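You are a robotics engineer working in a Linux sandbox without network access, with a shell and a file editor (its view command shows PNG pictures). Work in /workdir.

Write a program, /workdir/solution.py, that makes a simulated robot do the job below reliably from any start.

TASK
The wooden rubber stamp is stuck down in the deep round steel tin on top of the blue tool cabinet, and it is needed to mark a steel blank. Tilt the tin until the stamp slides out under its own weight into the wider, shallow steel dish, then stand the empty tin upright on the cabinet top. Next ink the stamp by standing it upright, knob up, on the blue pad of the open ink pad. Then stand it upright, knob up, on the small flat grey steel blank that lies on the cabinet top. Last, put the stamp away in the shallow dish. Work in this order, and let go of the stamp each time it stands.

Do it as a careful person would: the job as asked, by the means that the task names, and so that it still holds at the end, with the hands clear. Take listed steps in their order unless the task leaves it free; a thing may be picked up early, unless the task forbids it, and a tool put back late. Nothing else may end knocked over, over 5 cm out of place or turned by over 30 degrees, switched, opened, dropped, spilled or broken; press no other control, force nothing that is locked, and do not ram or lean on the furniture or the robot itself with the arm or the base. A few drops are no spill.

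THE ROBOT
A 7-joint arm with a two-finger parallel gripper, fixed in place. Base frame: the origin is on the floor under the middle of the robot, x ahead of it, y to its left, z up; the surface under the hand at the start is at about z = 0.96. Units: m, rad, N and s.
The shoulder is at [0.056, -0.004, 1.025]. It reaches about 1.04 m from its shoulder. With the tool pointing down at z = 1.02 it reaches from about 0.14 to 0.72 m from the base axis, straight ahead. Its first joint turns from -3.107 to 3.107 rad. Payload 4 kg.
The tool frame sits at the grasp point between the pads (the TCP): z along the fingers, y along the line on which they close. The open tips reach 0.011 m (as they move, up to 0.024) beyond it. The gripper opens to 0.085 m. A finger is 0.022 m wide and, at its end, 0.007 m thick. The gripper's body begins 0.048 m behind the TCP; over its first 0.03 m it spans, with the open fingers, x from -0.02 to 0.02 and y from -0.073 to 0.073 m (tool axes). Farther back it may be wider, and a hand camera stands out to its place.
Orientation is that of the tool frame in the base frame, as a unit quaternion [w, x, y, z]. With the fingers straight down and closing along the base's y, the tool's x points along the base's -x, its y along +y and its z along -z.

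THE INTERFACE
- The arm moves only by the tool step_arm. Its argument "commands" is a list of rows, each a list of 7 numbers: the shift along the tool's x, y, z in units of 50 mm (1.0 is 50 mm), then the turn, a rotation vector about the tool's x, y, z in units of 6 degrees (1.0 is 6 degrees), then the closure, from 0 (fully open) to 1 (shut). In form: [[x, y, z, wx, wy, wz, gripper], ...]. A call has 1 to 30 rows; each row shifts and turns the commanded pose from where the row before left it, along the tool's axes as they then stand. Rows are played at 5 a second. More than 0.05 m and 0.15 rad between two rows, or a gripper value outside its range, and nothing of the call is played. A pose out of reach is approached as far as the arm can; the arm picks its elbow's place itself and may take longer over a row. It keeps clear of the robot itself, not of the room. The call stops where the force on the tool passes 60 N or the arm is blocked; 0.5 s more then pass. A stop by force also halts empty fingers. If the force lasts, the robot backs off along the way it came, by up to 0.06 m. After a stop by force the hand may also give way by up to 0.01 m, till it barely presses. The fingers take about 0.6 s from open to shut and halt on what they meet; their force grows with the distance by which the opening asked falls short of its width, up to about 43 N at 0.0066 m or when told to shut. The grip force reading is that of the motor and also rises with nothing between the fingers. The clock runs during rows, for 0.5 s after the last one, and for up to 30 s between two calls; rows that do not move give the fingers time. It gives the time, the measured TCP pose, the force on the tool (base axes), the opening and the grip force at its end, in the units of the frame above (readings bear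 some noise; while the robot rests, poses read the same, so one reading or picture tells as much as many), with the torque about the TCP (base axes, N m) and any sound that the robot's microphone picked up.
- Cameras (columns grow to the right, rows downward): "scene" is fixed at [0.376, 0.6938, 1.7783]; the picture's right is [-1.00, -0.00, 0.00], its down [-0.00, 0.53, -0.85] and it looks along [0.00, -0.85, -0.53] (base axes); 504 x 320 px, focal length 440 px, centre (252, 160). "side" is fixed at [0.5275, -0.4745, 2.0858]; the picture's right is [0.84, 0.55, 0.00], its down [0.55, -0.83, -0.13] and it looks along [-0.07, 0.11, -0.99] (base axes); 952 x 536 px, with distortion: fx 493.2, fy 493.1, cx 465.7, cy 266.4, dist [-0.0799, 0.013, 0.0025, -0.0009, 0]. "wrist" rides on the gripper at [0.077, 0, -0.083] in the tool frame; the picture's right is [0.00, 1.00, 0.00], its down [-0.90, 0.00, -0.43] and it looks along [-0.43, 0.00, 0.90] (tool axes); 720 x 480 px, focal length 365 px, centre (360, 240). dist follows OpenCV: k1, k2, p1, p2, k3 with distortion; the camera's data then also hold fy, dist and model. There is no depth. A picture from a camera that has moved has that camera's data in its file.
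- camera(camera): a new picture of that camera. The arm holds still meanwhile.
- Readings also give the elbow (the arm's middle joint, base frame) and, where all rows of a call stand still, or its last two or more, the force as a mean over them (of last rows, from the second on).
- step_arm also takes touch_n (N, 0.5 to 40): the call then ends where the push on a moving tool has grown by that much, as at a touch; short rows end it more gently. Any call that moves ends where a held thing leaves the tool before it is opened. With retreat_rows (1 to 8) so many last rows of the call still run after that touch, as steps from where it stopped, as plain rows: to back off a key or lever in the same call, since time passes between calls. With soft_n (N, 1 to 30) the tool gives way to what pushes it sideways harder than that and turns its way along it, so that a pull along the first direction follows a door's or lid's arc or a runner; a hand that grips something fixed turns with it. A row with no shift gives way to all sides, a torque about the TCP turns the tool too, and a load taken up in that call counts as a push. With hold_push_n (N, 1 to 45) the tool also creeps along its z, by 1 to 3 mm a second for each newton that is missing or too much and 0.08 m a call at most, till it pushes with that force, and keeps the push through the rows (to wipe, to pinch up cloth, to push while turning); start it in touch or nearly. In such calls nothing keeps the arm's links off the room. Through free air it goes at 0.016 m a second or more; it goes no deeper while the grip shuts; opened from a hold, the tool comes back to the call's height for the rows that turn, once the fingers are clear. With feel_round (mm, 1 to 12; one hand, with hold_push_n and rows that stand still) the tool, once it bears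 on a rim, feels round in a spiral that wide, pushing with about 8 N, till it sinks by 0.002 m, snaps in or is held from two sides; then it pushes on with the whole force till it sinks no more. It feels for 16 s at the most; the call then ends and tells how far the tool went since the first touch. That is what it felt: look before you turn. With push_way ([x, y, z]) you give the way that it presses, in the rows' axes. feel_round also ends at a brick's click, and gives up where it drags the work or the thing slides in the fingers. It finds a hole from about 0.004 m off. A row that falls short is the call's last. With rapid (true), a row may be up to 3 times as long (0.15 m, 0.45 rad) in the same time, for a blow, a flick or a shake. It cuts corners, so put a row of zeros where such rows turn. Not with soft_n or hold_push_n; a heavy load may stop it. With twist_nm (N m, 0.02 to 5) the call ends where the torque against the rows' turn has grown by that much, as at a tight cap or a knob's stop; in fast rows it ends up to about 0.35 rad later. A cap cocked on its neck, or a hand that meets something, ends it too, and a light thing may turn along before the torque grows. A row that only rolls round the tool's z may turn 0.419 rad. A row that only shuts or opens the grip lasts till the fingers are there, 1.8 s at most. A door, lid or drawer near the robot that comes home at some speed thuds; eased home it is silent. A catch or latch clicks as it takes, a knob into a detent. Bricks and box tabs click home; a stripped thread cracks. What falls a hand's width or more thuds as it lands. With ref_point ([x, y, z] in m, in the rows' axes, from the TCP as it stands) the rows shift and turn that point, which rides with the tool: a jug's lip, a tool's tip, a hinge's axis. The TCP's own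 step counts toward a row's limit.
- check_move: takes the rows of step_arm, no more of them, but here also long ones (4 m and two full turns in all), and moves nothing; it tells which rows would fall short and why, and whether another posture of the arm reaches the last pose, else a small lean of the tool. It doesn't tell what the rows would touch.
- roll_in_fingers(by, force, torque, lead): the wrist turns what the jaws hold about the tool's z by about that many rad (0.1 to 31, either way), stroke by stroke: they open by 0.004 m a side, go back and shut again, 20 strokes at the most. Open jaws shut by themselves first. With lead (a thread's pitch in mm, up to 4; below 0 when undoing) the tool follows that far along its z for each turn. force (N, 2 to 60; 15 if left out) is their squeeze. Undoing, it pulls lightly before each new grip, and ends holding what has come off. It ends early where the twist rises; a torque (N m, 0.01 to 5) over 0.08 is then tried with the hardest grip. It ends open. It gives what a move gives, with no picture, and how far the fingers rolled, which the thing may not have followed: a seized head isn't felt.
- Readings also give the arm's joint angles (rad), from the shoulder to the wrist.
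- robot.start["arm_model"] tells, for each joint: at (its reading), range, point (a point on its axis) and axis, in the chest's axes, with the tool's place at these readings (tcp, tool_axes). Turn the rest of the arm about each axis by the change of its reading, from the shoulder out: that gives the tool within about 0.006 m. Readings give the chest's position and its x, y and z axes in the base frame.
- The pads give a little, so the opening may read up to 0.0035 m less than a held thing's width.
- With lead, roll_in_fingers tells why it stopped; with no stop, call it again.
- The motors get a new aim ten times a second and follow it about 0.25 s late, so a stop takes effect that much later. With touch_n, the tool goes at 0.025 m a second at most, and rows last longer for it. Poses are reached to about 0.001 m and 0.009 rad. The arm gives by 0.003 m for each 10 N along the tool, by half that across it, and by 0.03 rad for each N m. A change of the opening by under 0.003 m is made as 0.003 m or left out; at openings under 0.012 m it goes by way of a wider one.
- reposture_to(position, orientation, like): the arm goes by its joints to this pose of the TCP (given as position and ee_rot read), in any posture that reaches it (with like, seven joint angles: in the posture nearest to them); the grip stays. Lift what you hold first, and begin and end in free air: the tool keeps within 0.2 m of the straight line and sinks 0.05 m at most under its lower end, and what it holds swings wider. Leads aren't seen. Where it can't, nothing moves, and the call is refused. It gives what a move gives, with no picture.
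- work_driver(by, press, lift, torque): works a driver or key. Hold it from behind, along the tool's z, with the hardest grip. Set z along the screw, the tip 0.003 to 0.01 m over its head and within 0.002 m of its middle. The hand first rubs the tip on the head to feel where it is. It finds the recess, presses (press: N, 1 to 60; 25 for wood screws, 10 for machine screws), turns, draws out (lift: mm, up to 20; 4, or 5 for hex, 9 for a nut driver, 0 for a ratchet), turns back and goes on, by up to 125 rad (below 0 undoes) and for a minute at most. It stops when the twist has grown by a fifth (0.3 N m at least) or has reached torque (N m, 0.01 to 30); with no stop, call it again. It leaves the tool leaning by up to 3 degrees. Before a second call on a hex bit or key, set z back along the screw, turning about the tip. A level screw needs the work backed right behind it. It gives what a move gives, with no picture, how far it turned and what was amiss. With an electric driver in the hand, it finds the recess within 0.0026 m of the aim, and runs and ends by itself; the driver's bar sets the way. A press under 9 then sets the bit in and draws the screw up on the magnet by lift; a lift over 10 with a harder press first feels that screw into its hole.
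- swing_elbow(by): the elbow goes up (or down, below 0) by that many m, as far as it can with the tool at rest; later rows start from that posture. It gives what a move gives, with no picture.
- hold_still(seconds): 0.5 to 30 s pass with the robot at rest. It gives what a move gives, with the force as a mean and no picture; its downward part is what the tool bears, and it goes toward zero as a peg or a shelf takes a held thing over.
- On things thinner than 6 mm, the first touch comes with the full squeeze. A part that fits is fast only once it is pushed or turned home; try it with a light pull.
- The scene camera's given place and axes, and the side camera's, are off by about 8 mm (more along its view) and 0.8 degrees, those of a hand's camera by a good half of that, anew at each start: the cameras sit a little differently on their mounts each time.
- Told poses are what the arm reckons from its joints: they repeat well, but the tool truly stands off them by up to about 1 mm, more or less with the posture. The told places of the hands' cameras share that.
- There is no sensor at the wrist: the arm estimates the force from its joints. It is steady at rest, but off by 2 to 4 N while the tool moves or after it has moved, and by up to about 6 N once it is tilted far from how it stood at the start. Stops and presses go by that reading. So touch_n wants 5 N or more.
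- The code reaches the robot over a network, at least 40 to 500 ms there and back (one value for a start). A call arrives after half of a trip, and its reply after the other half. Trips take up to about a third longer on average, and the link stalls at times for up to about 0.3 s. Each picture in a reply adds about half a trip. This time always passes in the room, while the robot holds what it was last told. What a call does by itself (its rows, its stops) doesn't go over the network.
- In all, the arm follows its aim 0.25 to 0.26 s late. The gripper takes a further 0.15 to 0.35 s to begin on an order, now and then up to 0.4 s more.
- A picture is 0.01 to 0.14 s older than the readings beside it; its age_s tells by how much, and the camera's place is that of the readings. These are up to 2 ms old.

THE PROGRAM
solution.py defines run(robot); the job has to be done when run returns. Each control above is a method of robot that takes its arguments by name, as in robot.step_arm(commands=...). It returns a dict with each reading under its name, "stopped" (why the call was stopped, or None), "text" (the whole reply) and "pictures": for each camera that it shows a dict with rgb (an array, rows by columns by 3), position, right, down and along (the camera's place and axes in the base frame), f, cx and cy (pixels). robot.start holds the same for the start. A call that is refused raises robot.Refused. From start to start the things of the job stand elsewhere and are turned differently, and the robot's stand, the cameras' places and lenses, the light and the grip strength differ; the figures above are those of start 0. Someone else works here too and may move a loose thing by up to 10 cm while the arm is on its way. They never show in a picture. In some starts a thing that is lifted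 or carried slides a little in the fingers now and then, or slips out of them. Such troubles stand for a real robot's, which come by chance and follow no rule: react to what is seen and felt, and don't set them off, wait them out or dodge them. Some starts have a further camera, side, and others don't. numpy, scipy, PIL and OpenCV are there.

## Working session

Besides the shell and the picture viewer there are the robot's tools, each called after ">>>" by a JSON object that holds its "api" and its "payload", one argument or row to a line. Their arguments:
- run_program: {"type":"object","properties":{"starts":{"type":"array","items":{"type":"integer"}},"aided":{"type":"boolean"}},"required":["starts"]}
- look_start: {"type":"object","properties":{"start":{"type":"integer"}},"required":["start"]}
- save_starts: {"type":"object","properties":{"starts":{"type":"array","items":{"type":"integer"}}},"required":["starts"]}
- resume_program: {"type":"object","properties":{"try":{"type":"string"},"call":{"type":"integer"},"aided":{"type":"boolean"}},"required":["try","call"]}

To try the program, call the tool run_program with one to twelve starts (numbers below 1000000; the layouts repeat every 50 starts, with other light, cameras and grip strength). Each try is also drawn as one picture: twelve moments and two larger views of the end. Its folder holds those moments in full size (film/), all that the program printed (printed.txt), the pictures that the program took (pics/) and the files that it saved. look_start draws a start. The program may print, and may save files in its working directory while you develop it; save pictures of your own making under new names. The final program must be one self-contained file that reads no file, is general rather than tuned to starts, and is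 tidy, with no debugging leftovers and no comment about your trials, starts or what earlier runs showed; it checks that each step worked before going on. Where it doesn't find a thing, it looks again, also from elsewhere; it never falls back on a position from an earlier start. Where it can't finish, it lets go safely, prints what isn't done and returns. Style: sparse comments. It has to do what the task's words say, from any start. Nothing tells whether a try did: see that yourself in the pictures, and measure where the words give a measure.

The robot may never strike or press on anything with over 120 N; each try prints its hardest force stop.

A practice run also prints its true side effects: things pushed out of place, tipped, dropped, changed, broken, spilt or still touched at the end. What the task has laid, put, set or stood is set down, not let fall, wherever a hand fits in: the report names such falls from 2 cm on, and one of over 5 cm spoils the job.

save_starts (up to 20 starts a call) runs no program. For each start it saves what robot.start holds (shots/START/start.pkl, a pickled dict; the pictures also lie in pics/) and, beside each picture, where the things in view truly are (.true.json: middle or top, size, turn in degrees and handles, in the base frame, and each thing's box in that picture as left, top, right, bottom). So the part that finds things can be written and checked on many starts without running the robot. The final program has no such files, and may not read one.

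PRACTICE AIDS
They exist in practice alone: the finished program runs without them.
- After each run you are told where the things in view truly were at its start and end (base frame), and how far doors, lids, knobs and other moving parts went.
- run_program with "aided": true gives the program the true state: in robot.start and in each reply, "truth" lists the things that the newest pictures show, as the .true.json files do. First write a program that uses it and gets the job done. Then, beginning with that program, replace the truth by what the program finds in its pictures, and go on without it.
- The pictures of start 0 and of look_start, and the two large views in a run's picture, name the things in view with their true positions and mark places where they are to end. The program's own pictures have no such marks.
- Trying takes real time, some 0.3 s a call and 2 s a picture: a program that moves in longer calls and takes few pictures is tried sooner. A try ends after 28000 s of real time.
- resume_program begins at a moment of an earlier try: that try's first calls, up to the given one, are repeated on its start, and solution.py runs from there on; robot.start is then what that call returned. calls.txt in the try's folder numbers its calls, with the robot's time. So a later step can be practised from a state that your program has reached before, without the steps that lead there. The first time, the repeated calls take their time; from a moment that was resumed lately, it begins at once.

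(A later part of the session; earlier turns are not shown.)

```bash
cd /workdir && cat src/d_fit.py src/e_room.py
```

```text
# ---------------------------------------------------------------- the stamp and the held tin

def box(x, y, z):
    return np.stack(grid([-x, x], [-y, y], z), -1)


STAMP_PARTS = [
    np.vstack([box(0.0283, 0.0133, [0.0025, 0.0163]), box(0.03, 0.0133, [0.004, 0.0145]),
               box(0.0283, 0.015, [0.004, 0.0145])]),
    np.vstack([ring(0.0085, 0.016, 12), ring(0.0066, 0.034, 12)]),
    np.vstack([ring(r, z, 16) for r, z in ((0.0066, 0.034), (0.0137, 0.054), (0.0154, 0.06), (0.0146, 0.066),
                                           (0.0115, 0.071), (0.0075, 0.074), (0.002, 0.0756))])]
STAMP_LABELS = [box(0.025, 0, [0.0045, 0.0155]) + (0, y, 0) for y in (-0.015, 0.015)]
STAMP_POINTS = np.vstack(STAMP_PARTS)
STAMP_MIDDLE = 0.035
TIN_POINTS = np.vstack([ring(TIN_R, z, 36) for z in np.linspace(0, TIN_H, 9)])


def resting(x, y, yaw, z):
    """The ways in which the stamp rests on a level, with its middle over x, y."""
    sideways = turn(1, np.pi / 2)
    return [standing(x, y, yaw, z + height) @ R @ shift(0, 0, -STAMP_MIDDLE)
            for height, R in ((STAMP_MIDDLE, np.eye(4)), (0.016, sideways @ turn(2, np.pi / 2)),
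                              (0.023, turn(1, 105 * DEG)))]


def warmth(view, balance):
    r, g, b = cv2.split(blur(view.rgb * balance, 0.8))
    return (r - b) / (r + g + b + 30)


def wood_spots(view, balance):
    """The middles of up to three wood-coloured patches, the densest first."""
    size = 0.014 * view.focal[0] / (view.T[2, 3] - TOP - 0.03)
    wood = blur(np.clip((warmth(view, balance) - 0.08) / 0.1, 0, 1).astype(np.float32) * view.free, size)
    for _ in range(3):
        _, density, _, uv = cv2.minMaxLoc(wood)
        if density > 0.15:
            yield np.array(uv)
        cv2.circle(wood, uv, int(4 * size), 0, -1)


def wood_in_tin(view, balance, tin):
    mouth = np.vstack([ring(r, TIN_H, int(2000 * r)) for r in np.arange(0.002, 0.05, 0.002)])
    return np.mean(sample(warmth(view, balance), view.project(apply(tin, mouth))) > 0.13) > 0.04


def total(image, mask):
    return cv2.mean(image, mask)[0] * cv2.countNonZero(mask)


class Silhouette:
    """Compares the stamp's outline with the wood-coloured part of a picture about a point."""

    def __init__(self, view, balance, point, span=0.085):
        self.view = view
        self.zoom = 1400 * norm(point - view.T[:3, 3]) / view.focal[0]
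        size = int(2 * span * 1400)
        self.corner = view.project(point) - size / 2 / self.zoom
        warp = np.c_[np.eye(2), -self.corner] * self.zoom
        warm, self.free = (cv2.warpAffine(a, warp, (size, size)) for a in (warmth(view, balance), view.free))
        core = warm[(warm > 0.1) & (self.free > 0)]
        wood = np.clip(np.percentile(core, 70), 0.16, 0.26) if core.size > 100 else 0.2
        ground = np.clip(np.ma.median(np.ma.array(warm, mask=self.free == 0)).item(), -0.04, 0.04)
        level = ground + 0.43 * (wood - ground)
        self.evidence = np.clip((warm - level) / 0.035, -self.free, 1).astype(np.float32)

    def masks(self, poses):
        """The stamp's silhouettes, with the value 2 on the side that may bear the label."""
        cuts = np.cumsum([len(p) for p in STAMP_PARTS + STAMP_LABELS])[:-1]
        uv = (self.view.project(apply(poses, np.vstack(STAMP_PARTS + STAMP_LABELS))) - self.corner) * self.zoom
        facing = (inv(poses) @ self.view.T[:, 3])[:, 1] > 0
        for points, side in zip((np.clip(uv, -2000, 2000) * 16).astype(np.int32), facing):
            block, neck, knob, *labels = np.split(points, cuts)
            mask = np.zeros(self.evidence.shape, np.uint8)
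            for part, value in ((block, 1), (labels[int(side)], 2), (neck, 1), (knob, 1)):
                cv2.fillConvexPoly(mask, cv2.convexHull(part), value, cv2.LINE_8, 4)
            yield mask

    def match(self, poses):
        return np.array([total(self.evidence, m) - min(total(self.evidence, m & 2), 0) for m in self.masks(poses)])

    def quality(self, T, least_seen=0.3):
        wood = next(self.masks(T[None])) & 1
        return total(self.evidence * self.free, wood) / max(total(self.free, wood), least_seen * wood.sum(), 1)


def rolled(T):
    return T @ turn(2, np.array([0, -25, 25, -55, 55, 90]) * DEG)


def fit_stamp(silhouettes, guesses, spread, stiffness, pivot=STAMP_MIDDLE, frame=np.eye(4)):
    """Refine the guesses by shifts and turns along the frame's axes; gives the best pose and its quality."""
    results = []
    for n, guess in enumerate(guesses):
        at = pose(along(guess, pivot), frame[:3, :3])

        def poses(X):
            return at @ pose(X[:, :3], Rotation.from_rotvec(X[:, 3:]).as_matrix()) @ inv(at) @ guess

        def score(X):
            return sum(s.match(poses(X)) for s in silhouettes) - stiffness * (2 * np.log1p(np.square(X / spread) / 2)).sum(-1)

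        best, value = climb(score, np.zeros(6), spread, 14, 72)
        results.append((value + 3 * stiffness * (n == 0), poses(best[None])[0]))
    T = max(results, key=lambda r: r[0])[1]
    quality = min(s.quality(T) for s in silhouettes)
    log('  stamp fit', along(T, 0.039), along(T, KNOB), 'tilt', round(tilt(T) / DEG), 'yaw', round(bearing(T[:3, 0]) / DEG), 'xz', T[2, 0], 'q', quality, [int(r[0]) for r in results])  #DBG
    return T, quality


def spot_stamp(view, balance, point, level):
    """The stamp's pose from one picture, given a point near its middle and the level that it rests on."""
    silhouette = Silhouette(view, balance, point)
    offsets = np.arange(-0.024, 0.025, 0.008)
    dx, dy, yaw = grid(offsets, offsets, np.arange(0, 360, 15) * DEG)
    guesses = [poses[silhouette.match(poses).argmax()] for poses in resting(point[0] + dx, point[1] + dy, yaw, level)]
    spread = np.array([0.005, 0.005, 0.002, 0.06, 0.06, 0.15])
    T, quality = fit_stamp([silhouette], guesses, spread, 15.0)
    if quality > 0.3 and tilt(T) > 30 * DEG:
        T, quality = fit_stamp([silhouette], rolled(T), spread * [0.5, 0.5, 0.5, 2, 2, 1], 15.0)
    if tilt(T) < 6 * DEG:
        ray = along(T, STAMP_MIDDLE) - view.T[:3, 3]
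        T = pose(ray * np.clip(level - T[2, 3], -0.007, 0.007) / ray[2]) @ T
    return T, silhouette.quality(T, 0.85) * (apply(T, STAMP_POINTS)[:, 2].min() > TOP - 0.008)


def fit_held_stamp(view, balance, held):
    """The stamp's pose in the fingers, where it may have slid or swung about the pads."""
    guess, height = view.hand @ held, along(inv(held), 0.012)[2]
    pivot = pose(along(guess, height), view.hand[:3, :3])
    changes = [*turn(1, np.array([0, -0.5, 0.5, -1.0, 1.0])), *shift(0, 0, np.array([-0.012, 0.01]))]
    guesses = [*(pivot @ np.array(changes) @ inv(pivot) @ guess), *rolled(guess)[1:3]]
    return fit_stamp([Silhouette(view, balance, along(guess, 0.045))], guesses,
                     np.array([0.0012, 0.003, 0.005, 0.2, 0.07, 0.07]), 25.0, height, view.T)


def fit_tin(view, guess, spread, frame):
    """Refine the tin's pose by its rim, with shifts and turns about the frame; gives pose and quality."""
    rim = ring(TIN_R - 0.001, TIN_H, 90)

    def poses(X):
        return frame @ pose(X[:, :3], Rotation.from_rotvec(X[:, 3:]).as_matrix()) @ inv(frame) @ guess

    def scorer(sigma):
        c, s = edge_field(view.rgb, sigma, 0.04)

        def score(X):
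            uv = view.project(apply(poses(X), rim))
            twice = 2 * bearing(np.roll(uv, 1, -2) - np.roll(uv, -1, -2))
            free = sample(view.free, uv)
            along = -sample(c, uv) * np.cos(twice) - sample(s, uv) * np.sin(twice)
            return (along * free).sum(-1) / np.maximum(free.sum(-1), 25) - 0.003 * np.square(X / spread).sum(-1)
        return score

    coarse, fine = scorer(4.0), scorer(1.3)
    starts = [np.zeros(6)] + [climb(coarse, np.zeros(6), k * spread, 10, 400)[0] for k in (0.5, 1.5)]
    best, value = max((climb(fine, x, 0.25 * spread, 12, 160) for x in starts), key=lambda r: r[1])
    log('  tin fit', best[:3] * 1000, best[3:] / DEG, value, 'centre', apply(poses(best[None])[0], [[0, 0, TIN_H / 2]])[0], tilt(poses(best[None])[0]) / DEG)  #DBG
    return poses(best[None])[0], value



def about_middle(turned):
    return shift(0, 0, TIN_H / 2) @ turned @ shift(0, 0, -TIN_H / 2)


def both_ways(tin):
    """The pose and, if the tin lies on its side, that with mouth and bottom exchanged."""
    return [tin, tin @ about_middle(turn(0, np.pi))] if tilt(tin) > 60 * DEG else [tin]


def tin_contours(view, poses, n):
    """The tin's floor, rim, foot and two sides as lines in the picture, and which of their points are not hidden."""
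    eye = (inv(poses) @ view.T[:, 3])[:, :3]
    out, up = np.maximum(norm(eye[:, None, :2]), 1e-3), eye[:, 2:]
    facing = poses @ turn(2, bearing(eye) + np.pi)
    floor, rim, foot = ring(TIN_R - 0.004, 0.004, n), ring(TIN_R - 0.001, TIN_H, n), ring(TIN_R - 0.001, 0.001, n)
    share = (TIN_H - 0.004) / np.maximum(up - 0.004, 1e-3)
    inside = np.hypot(floor[:, 0] - share * (out + floor[:, 0]), (1 - share) * floor[:, 1]) < TIN_R - 0.003
    front = -rim[:, 0] * out > TIN_R ** 2
    lines = [(facing, floor, inside & (share < 1)), (facing, rim, front | (up > TIN_H)), (facing, foot, front | (up < 0))]
    side = np.linspace([-TIN_R, 0, 0.008], [-TIN_R, 0, TIN_H - 0.005], n // 5)
    for sign in (-1, 1):
        lines.append((facing @ turn(2, sign * np.arccos(np.minimum(TIN_R / out[:, 0], 1))), side, out > TIN_R + 0.03))
    return [(view.project(apply(T, points)), shown) for T, points, shown in lines]


def tin_scorer(views, room, sigma, n):
    """A function that tells how well edges, other than the dish's and those of blue things, follow the tin's contours."""
    dish, fields = apply(room.things["dish"], np.array([ring(DISH_R, DISH_H), ring(DISH_FLOOR_R, DISH_FLOOR)])), []
    for view in views:
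        free = view.free * (blur(blueness(view.rgb), 4.0) < 0.1)
        cv2.polylines(free, view.project(dish).round().astype(np.int32), True, 0, 9)
        fields.append((*edge_field(view.rgb, sigma, 0.03), free))

    def score(poses):
        agreed, seen = np.zeros((2, 5, len(poses)))
        for view, (c, s, free) in zip(views, fields):
            for i, (uv, shown) in enumerate(tin_contours(view, poses, n)):
                twice, weight = 2 * bearing(np.gradient(uv, axis=-2)), sample(free, uv) * shown
                agreed[i] -= (weight * (sample(c, uv) * np.cos(twice) + sample(s, uv) * np.sin(twice))).sum(-1)
                seen[i] += weight.sum(-1)
        # The floor's faint edge only tells the mouth from the bottom.
        return (agreed[1:].sum(0) + 0.4 * (agreed[0] - 0.3 * seen[0])) / (seen[1:].sum(0) + n)
    return score


def likely_tins(views, room):
    """The few poses, of all in which the tin could rest on the cabinet, that suit the pictures best."""
    x, y = grid(np.arange(-0.288, 0.29, 0.012), np.arange(-0.18, 0.19, 0.012))
    turns = np.concatenate([turn(2, np.arange(n) * 2 * np.pi / n) @ turn(1, k * 15 * DEG)
                            for k, n in enumerate((1, 6, 12, 16, 20, 24, 24, 24))])
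    heights = TIN_R * np.sin(tilt(turns)) + TIN_H / 2 * np.abs(turns[:, 2, 2])
    poses = room.cabinet @ shift(x, y, heights[:, None]) @ turns[:, None] @ shift(0, 0, -TIN_H / 2)
    values = np.array(list(map(tin_scorer(views, room, 4.0, 16), raised(poses, 0.004)))).ravel()
    poses = poses.reshape(-1, 4, 4)[np.argsort(-values)[:3000]]
    poses = raised(poses, room.lift_needed(poses, TIN_BALLS[::7], -0.006))
    values, best = tin_scorer(views, room, 3.0, 24)(poses), []
    for _ in range(14):
        best.append(poses[values.argmax()])
        values[np.maximum(*(norm(along(poses - best[-1], z)) for z in (0, TIN_H))) < 0.025] = -1
    return best


def fit_fallen_tin(views, room, guesses):
    """The resting pose of the tin that suits the pictures best, starting from the guesses, and its quality."""
    spread = np.array([0.005, 0.005, 0.005, 0.1, 0.1])
    for sigma, scale, keep in ((3.0, 1.0, 4), (1.3, 0.35, 1)):
        match, results = tin_scorer(views, room, sigma, 40), []
        for guess in guesses:
            def poses(X):
                return pose(X[:, :3]) @ guess @ about_middle(turn(0, X[:, 3]) @ turn(1, X[:, 4]))

            def score(X):
                gap = room.gap(poses(X), TIN_BALLS[::5], ["walls"])
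                return match(poses(X)) - 20 * np.maximum(np.abs(gap) - 0.005, 0)

            best, value = climb(score, np.zeros(5), scale * spread)
            results.append((value, poses(best[None])[0]))
        results.sort(key=lambda r: -r[0])
        guesses = [T for _, T in results[:keep]]
    log('  fallen tin', *[(round(float(v), 2), along(T, TIN_H / 2).round(3).tolist(), round(tilt(T) / DEG), round(bearing(T[:3, 2]) / DEG)) for v, T in results])  #DBG
    return guesses[0], results[0][0]

# ---------------------------------------------------------------- free room and ways through it

STAMP_BALLS = np.array([(x, y, 0.0085, 0.0085) for x in (-0.024, -0.008, 0.008, 0.024) for y in (-0.009, 0.009)]
                       + [(0, 0, 0.03, 0.009), (0, 0, KNOB, KNOB_R)])
TIN_BALLS = np.c_[TIN_POINTS, np.full(len(TIN_POINTS), 0.001)]
LEVELS = {"dish": DISH_FLOOR, "pad": PAD_H, "blank": BLANK_H}
MAST = np.array([-0.06, 0.17])


def placed(T, balls):
    centres = apply(T, balls[:, :3])
    return np.concatenate([centres, np.broadcast_to(balls[:, 3:], centres.shape[:-1] + (1,))], -1)


def to_block(*beyond):
    """Signed distance to a block, from how far a point lies beyond each pair of its faces."""
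    beyond = np.stack(np.broadcast_arrays(*beyond), -1)
    return norm(np.maximum(beyond, 0)) + np.minimum(beyond.max(-1), 0)


def to_dish(r, h):
    rise = np.array([DISH_R - DISH_FLOOR_R, DISH_H - DISH_FLOOR])
    offset = np.stack([r - DISH_FLOOR_R, h - DISH_FLOOR], -1)
    wall = norm(offset - np.clip(offset @ rise / (rise @ rise), 0, 1)[..., None] * rise) - 0.0015
    under = (r < DISH_R) & (h < DISH_FLOOR + np.maximum(r - DISH_FLOOR_R, 0) * rise[1] / rise[0])
    return np.minimum(np.where(under, -wall - 0.003, wall), to_block(r - DISH_FLOOR_R, h - DISH_FLOOR))


class Room:
    """The cabinet, which stands in a corner, and the things on it."""

    def __init__(self, kin, cabinet, things=()):
        self.kin = kin
        self.cabinet = cabinet
        self.things = dict(things)
        self.failed_at = []

    def without(self, name):
        return Room(self.kin, self.cabinet, {k: T for k, T in self.things.items() if k != name})

    def to_walls(self, points):
        """Distance to the walls, the window's frame, the workbench and the mast on the robot's stand."""
        x, y, _ = np.moveaxis(apply(inv(self.cabinet), points), -1, 0)
        left, right, back = x + CABINET[0] / 2, CABINET[0] / 2 - x, CABINET[1] / 2 - y
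        return np.minimum.reduce([back + 0.01, right + 0.04, to_block(left + 0.14, back - 0.09), left + 0.39,
                                  norm(points[..., :2] - MAST) - 0.08])

    def gaps(self, balls, skip=()):
        points, h = balls[..., :3], balls[..., 2] - TOP
        edge = (np.abs(apply(inv(self.cabinet), points)[..., :2]) - np.array(CABINET) / 2).max(-1)
        gaps = [h, to_block(np.abs(edge + 0.005) - 0.008, h - 0.012),
                to_block(norm(points[..., :2] - self.kin.shoulder[:2]) - 0.08, h - 0.3)]
        if "walls" not in skip:
            gaps.append(self.to_walls(points))
        for name, T in self.things.items():
            if name in skip:
                continue
            local = apply(inv(T), points)
            x, y, z, r = np.abs(local[..., 0]), np.abs(local[..., 1]), local[..., 2], norm(local[..., :2])
            if name == "dish":
                gaps.append(to_dish(r, z))
            elif name == "tin":
                gaps.append(to_block(r - TIN_R, np.abs(z - TIN_H / 2) - TIN_H / 2))
            elif name == "tape":
                gaps.append(to_block(r - TAPE_R, z - TAPE_H))
            elif name == "pad":
                gaps += [to_block(x - 0.055, y - 0.036, z - 0.016), to_block(x - 0.055, y - 0.108, z - 0.008)]
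            elif name == "blank":
                gaps.append(to_block(x - BLANK[0] / 2, y - BLANK[1] / 2, z - BLANK_H))
            elif name == "stamp":
                gaps += [to_block(x - 0.031, y - 0.016, np.abs(z - 0.0085) - 0.0085),
                         to_block(r - KNOB_R, np.abs(z - 0.039) - 0.039)]
        return np.minimum.reduce(gaps) - balls[..., 3]

    def gap(self, poses, balls, skip=()):
        return self.gaps(placed(poses, balls), skip).min(-1)

    def lift_needed(self, poses, balls, room, skip=()):
        """How far each pose has to be raised to have that much room."""
        lift = np.zeros(poses.shape[:-2])
        for _ in range(25):
            short = room - self.gap(shift(0, 0, lift) @ poses, balls, ["walls", *skip])
            if short.max() < 2e-4:
                break
            lift += np.where(short > 0, np.minimum(short + 0.001, 0.012), 0)
        return lift

    def trace(self, q, path):
        """The joints at the path's end, and how comfortably the arm gets there (below 0: not at all)."""
        joints = np.vstack([q, self.kin.follow(q, path)])
        _, elbow, wrist, _ = self.kin.chain(joints)
        links = np.stack([elbow, (elbow + wrist) / 2], 1)
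        margin = self.kin.margin(joints)
        steps = np.diff(joints, axis=0)
        spare = [np.min(margin[1:] + np.maximum(0.05 - margin[0], 0) + 0.2 * 0.7 ** np.arange(1, len(margin))),
                 margin[-1], 0.7 - np.abs(steps).max(), 0.6 - 0.045 * norm(steps).sum(),
                 5 * (self.to_walls(links).min() - 0.06), 5 * (links[..., 2].min() - TOP - 0.14)]
        return joints[-1], min(spare) - 0.03

    def route(self, q, start, goal, balls, onward=()):
        """A clear way for the tool to the goal from which the onward poses can be reached too.

        Gives the way, the joints after the onward poses and the comfort of it all."""
        length = norm(goal[:3, 3] - start[:3, 3]) / 0.03 + min(self.travel(q, goal), 4.0) / 0.25
        t = np.linspace(0, 1, 4 + int(length))[:, None]
        line = start[:3, 3] + t * (goal[:3, 3] - start[:3, 3])
        ways = [pose(line, start[:3, :3] @ Rotation.from_rotvec(t * rotvec(inv(start) @ goal)).as_matrix())]
        ends = [self.kin.solve(goal, branch) for branch in (1, -1)]
        for end in sorted((e for e in ends if self.kin.margin(e) > 0), key=lambda e: norm(e - q)):
            swing = self.kin.chain(q + t * (end - q))[0]
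            ways += [pose(line, swing[:, :3, :3]), swing]
        tight = self.gap(np.array([start, goal]), balls)
        steps = 0.01 * np.arange(len(t))
        room = np.minimum(0.02, np.minimum(tight[0] + steps, tight[1] + steps[::-1]))
        best = None, None, -1.0
        for way in ways:
            way[0], way[-1] = start, goal
            lift = self.lift_needed(way, balls, room)
            if len(balls) == len(hand_balls(OPEN)):
                lowest = placed(way, balls)[..., 2].min(-1)
                lift = np.maximum(lift, np.minimum(TOP + 0.11 - lowest, 2.5 * np.minimum(steps, steps[::-1])))
            lift[1:-1] = np.maximum(lift[1:-1], 0.7 * np.maximum(lift[:-2], lift[2:]))
            way = (shift(0, 0, lift) @ way)[1:]
            if self.gap(subdivide(start, way, 0.015, 0.08), balls).min() < min(0.008, tight.min() - 0.003):
                continue
            end, comfort = self.trace(q, [*way, *onward])
            if comfort > best[2]:
                best = way, end, comfort
            if comfort > 0.25:
                break
        return best

    def travel(self, q, poses):
        """A rough measure of the joints' motion to each pose."""
        ends = np.stack([self.kin.solve(poses, branch) for branch in (1, -1)])
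        return (norm(ends - q) + 10 * (self.kin.margin(ends) < 0.05)).min(0)

    def effort(self, q, poses):
        """A cost for the joints' motion, and for poses like those in which a step has failed."""
        cost = 0.1 * self.travel(q, poses)
        for T in self.failed_at:
            unlike = norm(poses[..., :3, 3] - T[:3, 3]) / 0.1, norm(norm(poses[..., :3, :3] - T[:3, :3]))
            cost += np.exp(-np.square(unlike).sum(0))
        return cost

    def on_cabinet(self, point):
        return np.all(np.abs(inv(self.cabinet) @ [*point, 1])[:2] < np.array(CABINET) / 2 + 0.01)

    def under(self, point):
        """The name of the thing under the point, or None over the mat."""
        for name in LEVELS:
            if name in self.things:
                local, shape = np.abs(inv(self.things[name]) @ [*point, 1])[:2], SHAPES[name][0]
                if norm(local) < shape if np.isscalar(shape) else np.all(local < np.array(shape) / 2):
                    return name
        return None

    def free_places(self, near, radius):
        """Places on the mat for a round thing, and costs that are low for roomy ones close to near."""
        x, y = grid(np.arange(-0.33, 0.33, 0.01), np.arange(-0.22, 0.22, 0.01))
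        inner = (np.abs(x) < CABINET[0] / 2 - radius - 0.025) & (np.abs(y) < CABINET[1] / 2 - radius - 0.025)
        places = apply(self.cabinet, np.c_[x, y, 0 * x][inner])
        room = np.full(len(places), 0.08)
        for name, T in self.things.items():
            local = np.abs(apply(inv(T), places))
            half = {"pad": (0.055, 0.108), "blank": (0.05, 0.025)}.get(name)
            gap = (to_block(local[:, 0] - half[0], local[:, 1] - half[1]) if half else
                   norm(places[:, :2] - T[:2, 3]) - {"dish": DISH_R, "stamp": 0.07}.get(name, TAPE_R))
            room = np.minimum(room, gap - radius)
        return places, norm(places[:, :2] - near[:2]) + 1.5 * (0.08 - room) + np.where(room < 0.012, np.inf, 0)
```

```bash
cd /workdir && cat src/e_plan.py
```

```text
# ---------------------------------------------------------------- plans

PINCH_OPENING, KNOB_OPENING = 0.03, 0.043
LOADS = {"tin": TIN_BALLS, "stamp": STAMP_BALLS}
YAWS = np.arange(0, 360, 15) * DEG
LOOKING_DOWN = hand_down(*grid(YAWS, [0.1, 0.43, 0.7]))
POUR_FROM, STEEPEST = 8, 124


def choose(cost, attempt, limit=30):
    """The first comfortable plan among the cheapest candidates, else the least awkward one."""
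    best, most, n = None, 0.0, 0
    for n, i in enumerate(np.argsort(cost)[:limit]):
        if cost[i] == np.inf:
            break
        plan, comfort = attempt(i)
        if comfort > most:
            best, most = plan, comfort
        if best is not None and most > 0.2 - 0.015 * n:
            break
    log('  choose', attempt.__qualname__.split('.')[0], int(np.isfinite(cost).sum()), 'tried', n + 1, 'comfort', float(most), 'cost', float(np.min(cost, initial=np.inf)))  #DBG
    return best


def strain(value, least, enough):
    """No cost from enough on, 1 at least, and ruled out below that."""
    return np.where(value < least, np.inf, np.square(np.maximum(enough - value, 0) / (enough - least)))


def raised(T, height):
    return shift(0, 0, height) @ T


def upright_at(goal, T):
    """T set upright by the least turn, at the goal's place."""
    axis = np.cross(T[:3, 2], UP)
    return pose(goal[:3, 3], Rotation.from_rotvec(axis / np.sinc(tilt(T) / np.pi)).as_matrix() @ T[:3, :3])


def with_load(width, name=None, held=None):
    balls = hand_balls(width)
    return balls if name is None else np.vstack([balls, placed(held, LOADS[name])])


def hand_cost(room, poses, width, skip=()):
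    """How tight and how awkward these poses are for the hand."""
    cost = strain(np.minimum(room.kin.ease(poses), room.kin.ease(raised(poses, 0.05))), 0.03, 0.4)
    able = np.isfinite(cost)
    gaps = room.gaps(placed(poses[able], hand_balls(width)), skip)
    cost[able] += strain(gaps[:, :PAD_BALLS].min(-1), 0.0, 0.005) + strain(gaps[:, PAD_BALLS:].min(-1), 0.004, 0.02)
    return cost


def plan_posture(room, q, balls, turned):
    """Easy joint angles, with the tool over the cabinet and turned in one of the given ways, and a clear swing there."""
    poses = pose((room.cabinet @ [0, -0.1, 0.25, 1])[:3]) @ turned
    joints = np.concatenate([room.kin.solve(poses, branch) for branch in (1, -1)])

    def attempt(i):
        swing = room.kin.chain(np.linspace(q, joints[i], 25))[0]
        return joints[i], 10 * (room.gap(swing, balls).min() - 0.015)
    return choose(strain(room.kin.margin(joints), 0.0, 0.9) + 0.05 * norm(joints - q), attempt)


def plan_look(room, arm, balls, view, turned, point, radius, distance, side):
    """A way to a pose, turned in one of the given ways, that sees the circle about the point from that side."""
    mount = inv(view.hand) @ view.T
    i, x, y, far = grid(np.arange(len(turned)), np.linspace(-0.5, 0.5, 5), np.linspace(-0.45, 0.15, 5), [1.0, 1.3])
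    rays = np.c_[x, y, 1 + 0 * x] / np.sqrt(1 + x * x + y * y)[:, None]
    cameras = turned[i] @ mount
    sight = (cameras[:, :3, :3] @ rays[..., None])[..., 0]
    cameras[:, :3, 3] = point - distance * far[:, None] * sight
    poses = cameras @ inv(mount)
    circle = point + np.vstack([ring(radius, n=16), ring(radius / 2, n=8)])
    seen = sample(view.free, view.lens(apply(inv(cameras), circle))).mean(-1)
    cost = (4 * (1 - seen) + 2 * (1 + sight @ side) + (1 - rays[:, 2]) + 0.6 * (far - 1)
            + room.effort(arm.q, poses) + 0.5 * strain(room.kin.ease(poses), 0.03, 0.5))
    cost[np.argsort(cost)[400:]] = np.inf
    able = np.isfinite(cost)
    cost[able] += strain(room.gap(poses[able], balls), 0.012, 0.025)

    def attempt(i):
        way, _, comfort = room.route(arm.q, arm.T, poses[i], balls)
        return way, comfort
    return choose(cost, attempt)


def pinch(side, at, lean=52 * DEG):
    """The hand on the tin's wall, in the tin's frame."""
    return turn(2, at) @ shift(TIN_R - 0.003, 0, TIN_H) @ hand_down(side * np.pi / 2, lean) @ shift(0, 0, -0.004)


def pour_poses(room, held, steepest):
    """Tool poses from upright to the steepest tilt, for every lip and every heading of the hand."""
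    grip = inv(held)
    side = np.sign(np.cross(grip[:3, 3], grip[:3, 2])[2])
    lip, heading = grid(np.array([120, 135, 150, 165]) * DEG, np.arange(0, 360, 7.5) * DEG)
    grips = (turn(2, -bearing(grip[:3, 3]) - side * lip) @ grip)[:, None]
    tilts = np.r_[np.linspace(0, 80, POUR_FROM + 1), 88, 95, 101, 106, 111, np.linspace(116, steepest, 6)]
    back = np.r_[np.full(len(tilts) - 6, 0.028), np.linspace(0.028, 0.06, 6)]
    yaw = heading[:, None] - bearing((turn(1, np.minimum(tilts, 100) * DEG) @ grips)[..., :3, 2])
    tipped = turn(2, yaw) @ turn(1, tilts * DEG)
    height = np.maximum(0.047 - (DISH_R - back) * np.tan((np.maximum(tilts, 78) - 90) * DEG), 0.026)
    lips = room.things["dish"][:3, 3] + np.stack(np.broadcast_arrays(
        -back * np.cos(yaw[:, -1:]), -back * np.sin(yaw[:, -1:]), height), -1)
    tins = pose(lips) @ tipped @ shift(-TIN_R, 0, -TIN_H)
    middle = tins[:, POUR_FROM:POUR_FROM + 1] @ shift(0, 0, TIN_H / 2)
    tins[:, :POUR_FROM] = pose(middle[..., :3, 3]) @ tipped[:, :POUR_FROM] @ shift(0, 0, -TIN_H / 2)
    poses = tins @ grips
    balls = placed(poses, np.vstack([hand_balls(0.0)[PAD_BALLS + 12:], placed(held, TIN_BALLS[::7])]))
    to_walls = (room.to_walls(balls[..., :3]) - balls[..., 3]).min(-1)
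    early = slice(0, POUR_FROM)
    poses[:, early] = room.kin.drawn_in(poses[:, early], 1.5 * (0.025 - to_walls[:, early]))
    low = room.gap(poses[:, [-6, -3, -1]], hand_balls(0.0), ["walls"]).min(-1)
    cost = strain(room.kin.ease(poses).min(-1), 0.0, 0.45) + 2 * strain(low, -0.02, 0.016)
    return poses, cost + strain(to_walls[:, POUR_FROM:].min(-1), 0.005, 0.03) + np.abs(lip - 135 * DEG)


def clear_pour(room, poses, held):
    """The pouring poses, raised just enough to touch nothing, and how well they still do."""
    balls = np.vstack([hand_balls(0.0) + [0, 0, 0, 0.005], placed(held, TIN_BALLS)])
    lift = room.lift_needed(poses, balls, np.where(np.arange(len(poses)) < POUR_FROM, 0.014, 0.005))
    lift[:POUR_FROM] = np.maximum(lift, 0.9 * np.roll(lift, -1))[:POUR_FROM]
    path = raised(poses, lift)
    to_walls = room.to_walls(apply(path[POUR_FROM:], balls[:, :3])) - balls[:, 3]
    return path, 10 * min(0.04 - lift[-6:].max(), 0.14 - lift.max(), 3 * to_walls.min() + 0.02)


def plan_pour(room, arm, held, steepest):
    """The way to the dish and the pouring poses."""
    poses, cost = pour_poses(room, held, steepest)

    def attempt(i):
        path, merit = clear_pour(room, poses[i], held)
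        way, _, comfort = room.route(arm.q, arm.T, path[0], with_load(0.0, "tin", held), path[1:])
        return (way, path), min(comfort, merit)
    return choose(cost + room.effort(arm.q, poses[:, 0]), attempt)


def plan_pinch(room, arm):
    """The way to above the tin and a grasp from which it can be poured."""
    tin, ahead = room.things["tin"], room.without("tin")
    grasps, pours, costs = [], [], []
    for side in (-1, 1):
        poses, cost = pour_poses(ahead, inv(pinch(side, 0.0)), STEEPEST)
        hands = tin @ pinch(side, YAWS)
        apart = np.abs(wrap(bearing(hands[:, None, :3, 2]) - bearing(poses[:, 0, :3, 2])))
        pairs = (hand_cost(room, hands, PINCH_OPENING, ["tin"]) + room.effort(arm.q, hands))[:, None] + cost
        for j, i in enumerate((pairs + 0.3 * apart).argmin(0)):
            grasps.append(hands[i]), pours.append(poses[j]), costs.append(pairs[i, j] + 0.3 * apart[i, j])

    def attempt(i):
        grasp, held = grasps[i], inv(grasps[i]) @ tin
        lifted = raised(grasp, 0.03)
        way, q, comfort = room.route(arm.q, arm.T, raised(grasp, 0.07), hand_balls(OPEN), [grasp, lifted])
        if comfort > 0:
            path, merit = clear_pour(ahead, pours[i], held)
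            onward = ahead.route(q, lifted, path[0], with_load(0.0, "tin", held), path[1:])[2]
            comfort = min(comfort, onward, merit)
        return (way, grasp), comfort
    return choose(np.array(costs), attempt, 50)


def plan_retrieve(room, arm, opening):
    """The way to the fallen tin, and a grasp on its wall or, with the hand wide open, from its bottom to its rim."""
    tin = room.things["tin"]
    side, at, lean = grid([-1, 1], YAWS, np.array([0] if opening == OPEN else [15, 33, 52]) * DEG)
    if opening == OPEN:
        grasps = tin @ turn(2, at) @ shift(TIN_R - 0.012, 0, TIN_H / 2) @ turn(1, -np.pi / 2) @ turn(2, side * np.pi / 2)
        fronts = grasps @ shift(0, 0, -0.045)
    else:
        grasps = tin @ pinch(side, at, lean)
        fronts = pose(0.04 * tin[:3, 2]) @ grasps
    cost = sum(hand_cost(room, poses, opening, ["tin"]) for poses in (grasps, fronts))

    def attempt(i):
        way, _, comfort = room.route(arm.q, arm.T, fronts[i], hand_balls(opening), [grasps[i], raised(grasps[i], 0.04)])
        return (way, grasps[i], opening), comfort
    return choose(cost + room.effort(arm.q, grasps) + strain(-grasps[:, 2, 2], -0.1, 0.7) - 0.5 * lean, attempt, 50)


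def plan_set_down(room, arm, name, held, width, goals, costs):
    """The way to above one of the goals, and the tool's pose there."""
    poses = goals @ inv(held)

    def attempt(i):
        way, _, comfort = room.route(arm.q, arm.T, raised(poses[i], 0.035), with_load(width, name, held), [poses[i]])
        return (way, poses[i]), comfort
    return choose(costs + hand_cost(room, poses, width) + room.effort(arm.q, poses), attempt)


def standing_goals(room, name):
    """Upright poses of the stamp in the middle of a thing, and their costs."""
    if name == "dish":
        yaws, costs = YAWS, 0 * YAWS
    else:
        off, half = grid(np.array([-24, -12, 0, 12, 24] if name == "pad" else [-8, 0, 8]), [0, 180])
        yaws, costs = (off + half) * DEG, 0.8 * np.square(off / off.max())
    return room.things[name] @ shift(0, 0, LEVELS[name]) @ turn(2, yaws), costs


def tin_goals(room, near):
    """Upright poses of the tin on free parts of the mat, and their costs."""
    places, costs = room.free_places(near, TIN_R)
    i, yaw = grid(np.argsort(costs)[:120:4], YAWS)
    return pose(places[i]) @ turn(2, yaw), 8 * costs[i]


def handy_places(room, radius):
    """A few free places on the mat within easy reach, and their costs."""
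    outward = (room.cabinet[:3, 3] - room.kin.shoulder)[:2]
    places, costs = room.free_places(room.kin.shoulder[:2] + 0.48 * outward / norm(outward), radius)
    best = np.argsort(costs)[:72:12]
    return places[best], 4 * costs[best]


def lying_goals(room):
    """Poses of the tin on its side, with its mouth towards the robot, and their costs."""
    places, costs = handy_places(room, 0.06)
    i, off, roll = grid(np.arange(len(places)), np.arange(-60, 61, 30) * DEG, YAWS)
    middles = pose(places[i] + TIN_R * UP) @ turn(2, bearing(room.kin.shoulder - places[i]) + off)
    return middles @ turn(1, np.pi / 2) @ turn(2, roll) @ shift(0, 0, -TIN_H / 2), costs[i] + 0.4 * np.abs(off)


def spare_goals(room, stamp, upright):
    """Poses for a change of grip, in the dish or on the mat: upright, or as it lies with the knob towards the robot."""
    places, costs = handy_places(room, 0.045)
    places, costs = np.vstack([along(room.things["dish"], DISH_FLOOR), places]), np.r_[0, 0.2 + costs]
    if upright:
        i, yaw = grid(np.arange(len(places)), YAWS)
        return pose(places[i]) @ turn(2, yaw), costs[i]
    i, off, flip = grid(np.arange(len(places)), np.arange(-90, 91, 30) * DEG, [0, np.pi])
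    x, y, z = places[i].T
    poses = resting(x, y, bearing(room.kin.shoulder - places[i]) + off, z)[1 if abs(stamp[2, 0]) < 0.7 else 2]
    return poses @ turn(2, flip), costs[i] + 0.4 * np.abs(off)


def stamp_grasps(stamp, height):
    """Tool poses on the handle at that height, and their costs."""
    lying = tilt(stamp) > 30 * DEG
    leans = np.arange(-105, 106, 7.5) if height == KNOB else np.array([-97, -90, -83, 83, 90, 97])
    roll, lean, lower, rise = grid(YAWS, leans * DEG, [0, 0.005] if lying and height == KNOB else [0],
                                   [0.002, 0.006] if lying else [0])
    grasps = raised(stamp @ shift(0, 0, height - lower) @ hand_down(roll, lean) @ shift(0, 0, -0.012), rise)
    cost = strain(-grasps[:, 2, 2], 0.3, 0.9) + 80 * lower + 60 * rise
    return grasps, cost + 0.3 * np.square(np.sin(roll)) + 0.1 * np.abs(lean) + 0.4 * np.maximum(lean - 0.3, 0)


def plan_pick(room, arm, height, goals, costs):
    """The way to above the stamp, and a grasp at that height of its handle that suits one of the goals."""
    stamp, ahead = room.things["stamp"], room.without("stamp")
    grasps, cost = stamp_grasps(stamp, height)
    cost += hand_cost(room, grasps, KNOB_OPENING) + room.effort(arm.q, grasps)
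    able = np.flatnonzero(np.isfinite(cost))
    g, k = grid(able, np.arange(len(goals)))
    puts = goals[k] @ inv(stamp) @ grasps[g]
    total = cost[g] + costs[k] + 2 * strain(-puts[:, 2, 2], -0.05, 0.9) + strain(room.kin.ease(puts), 0.03, 0.4)
    total += 0.15 * norm(rotvec(inv(grasps[g]) @ puts)) if len(g) else 0
    total[np.argsort(total)[1500:]] = np.inf
    able = np.isfinite(total)
    total[able] += hand_cost(ahead, puts[able], KNOB_OPENING)

    def attempt(i):
        grasp, held = grasps[g[i]], inv(grasps[g[i]]) @ stamp
        lifted = raised(grasp, 0.04)
        way, q, comfort = room.route(arm.q, arm.T, raised(grasp, 0.05), hand_balls(arm.width), [grasp, lifted])
        if comfort > 0:
            balls = with_load(0.03, "stamp", held)
            comfort = min(comfort, ahead.route(q, lifted, raised(puts[i], 0.035), balls, [puts[i]])[2])
        return (way, grasp), comfort
    return choose(total, attempt, 40)
```

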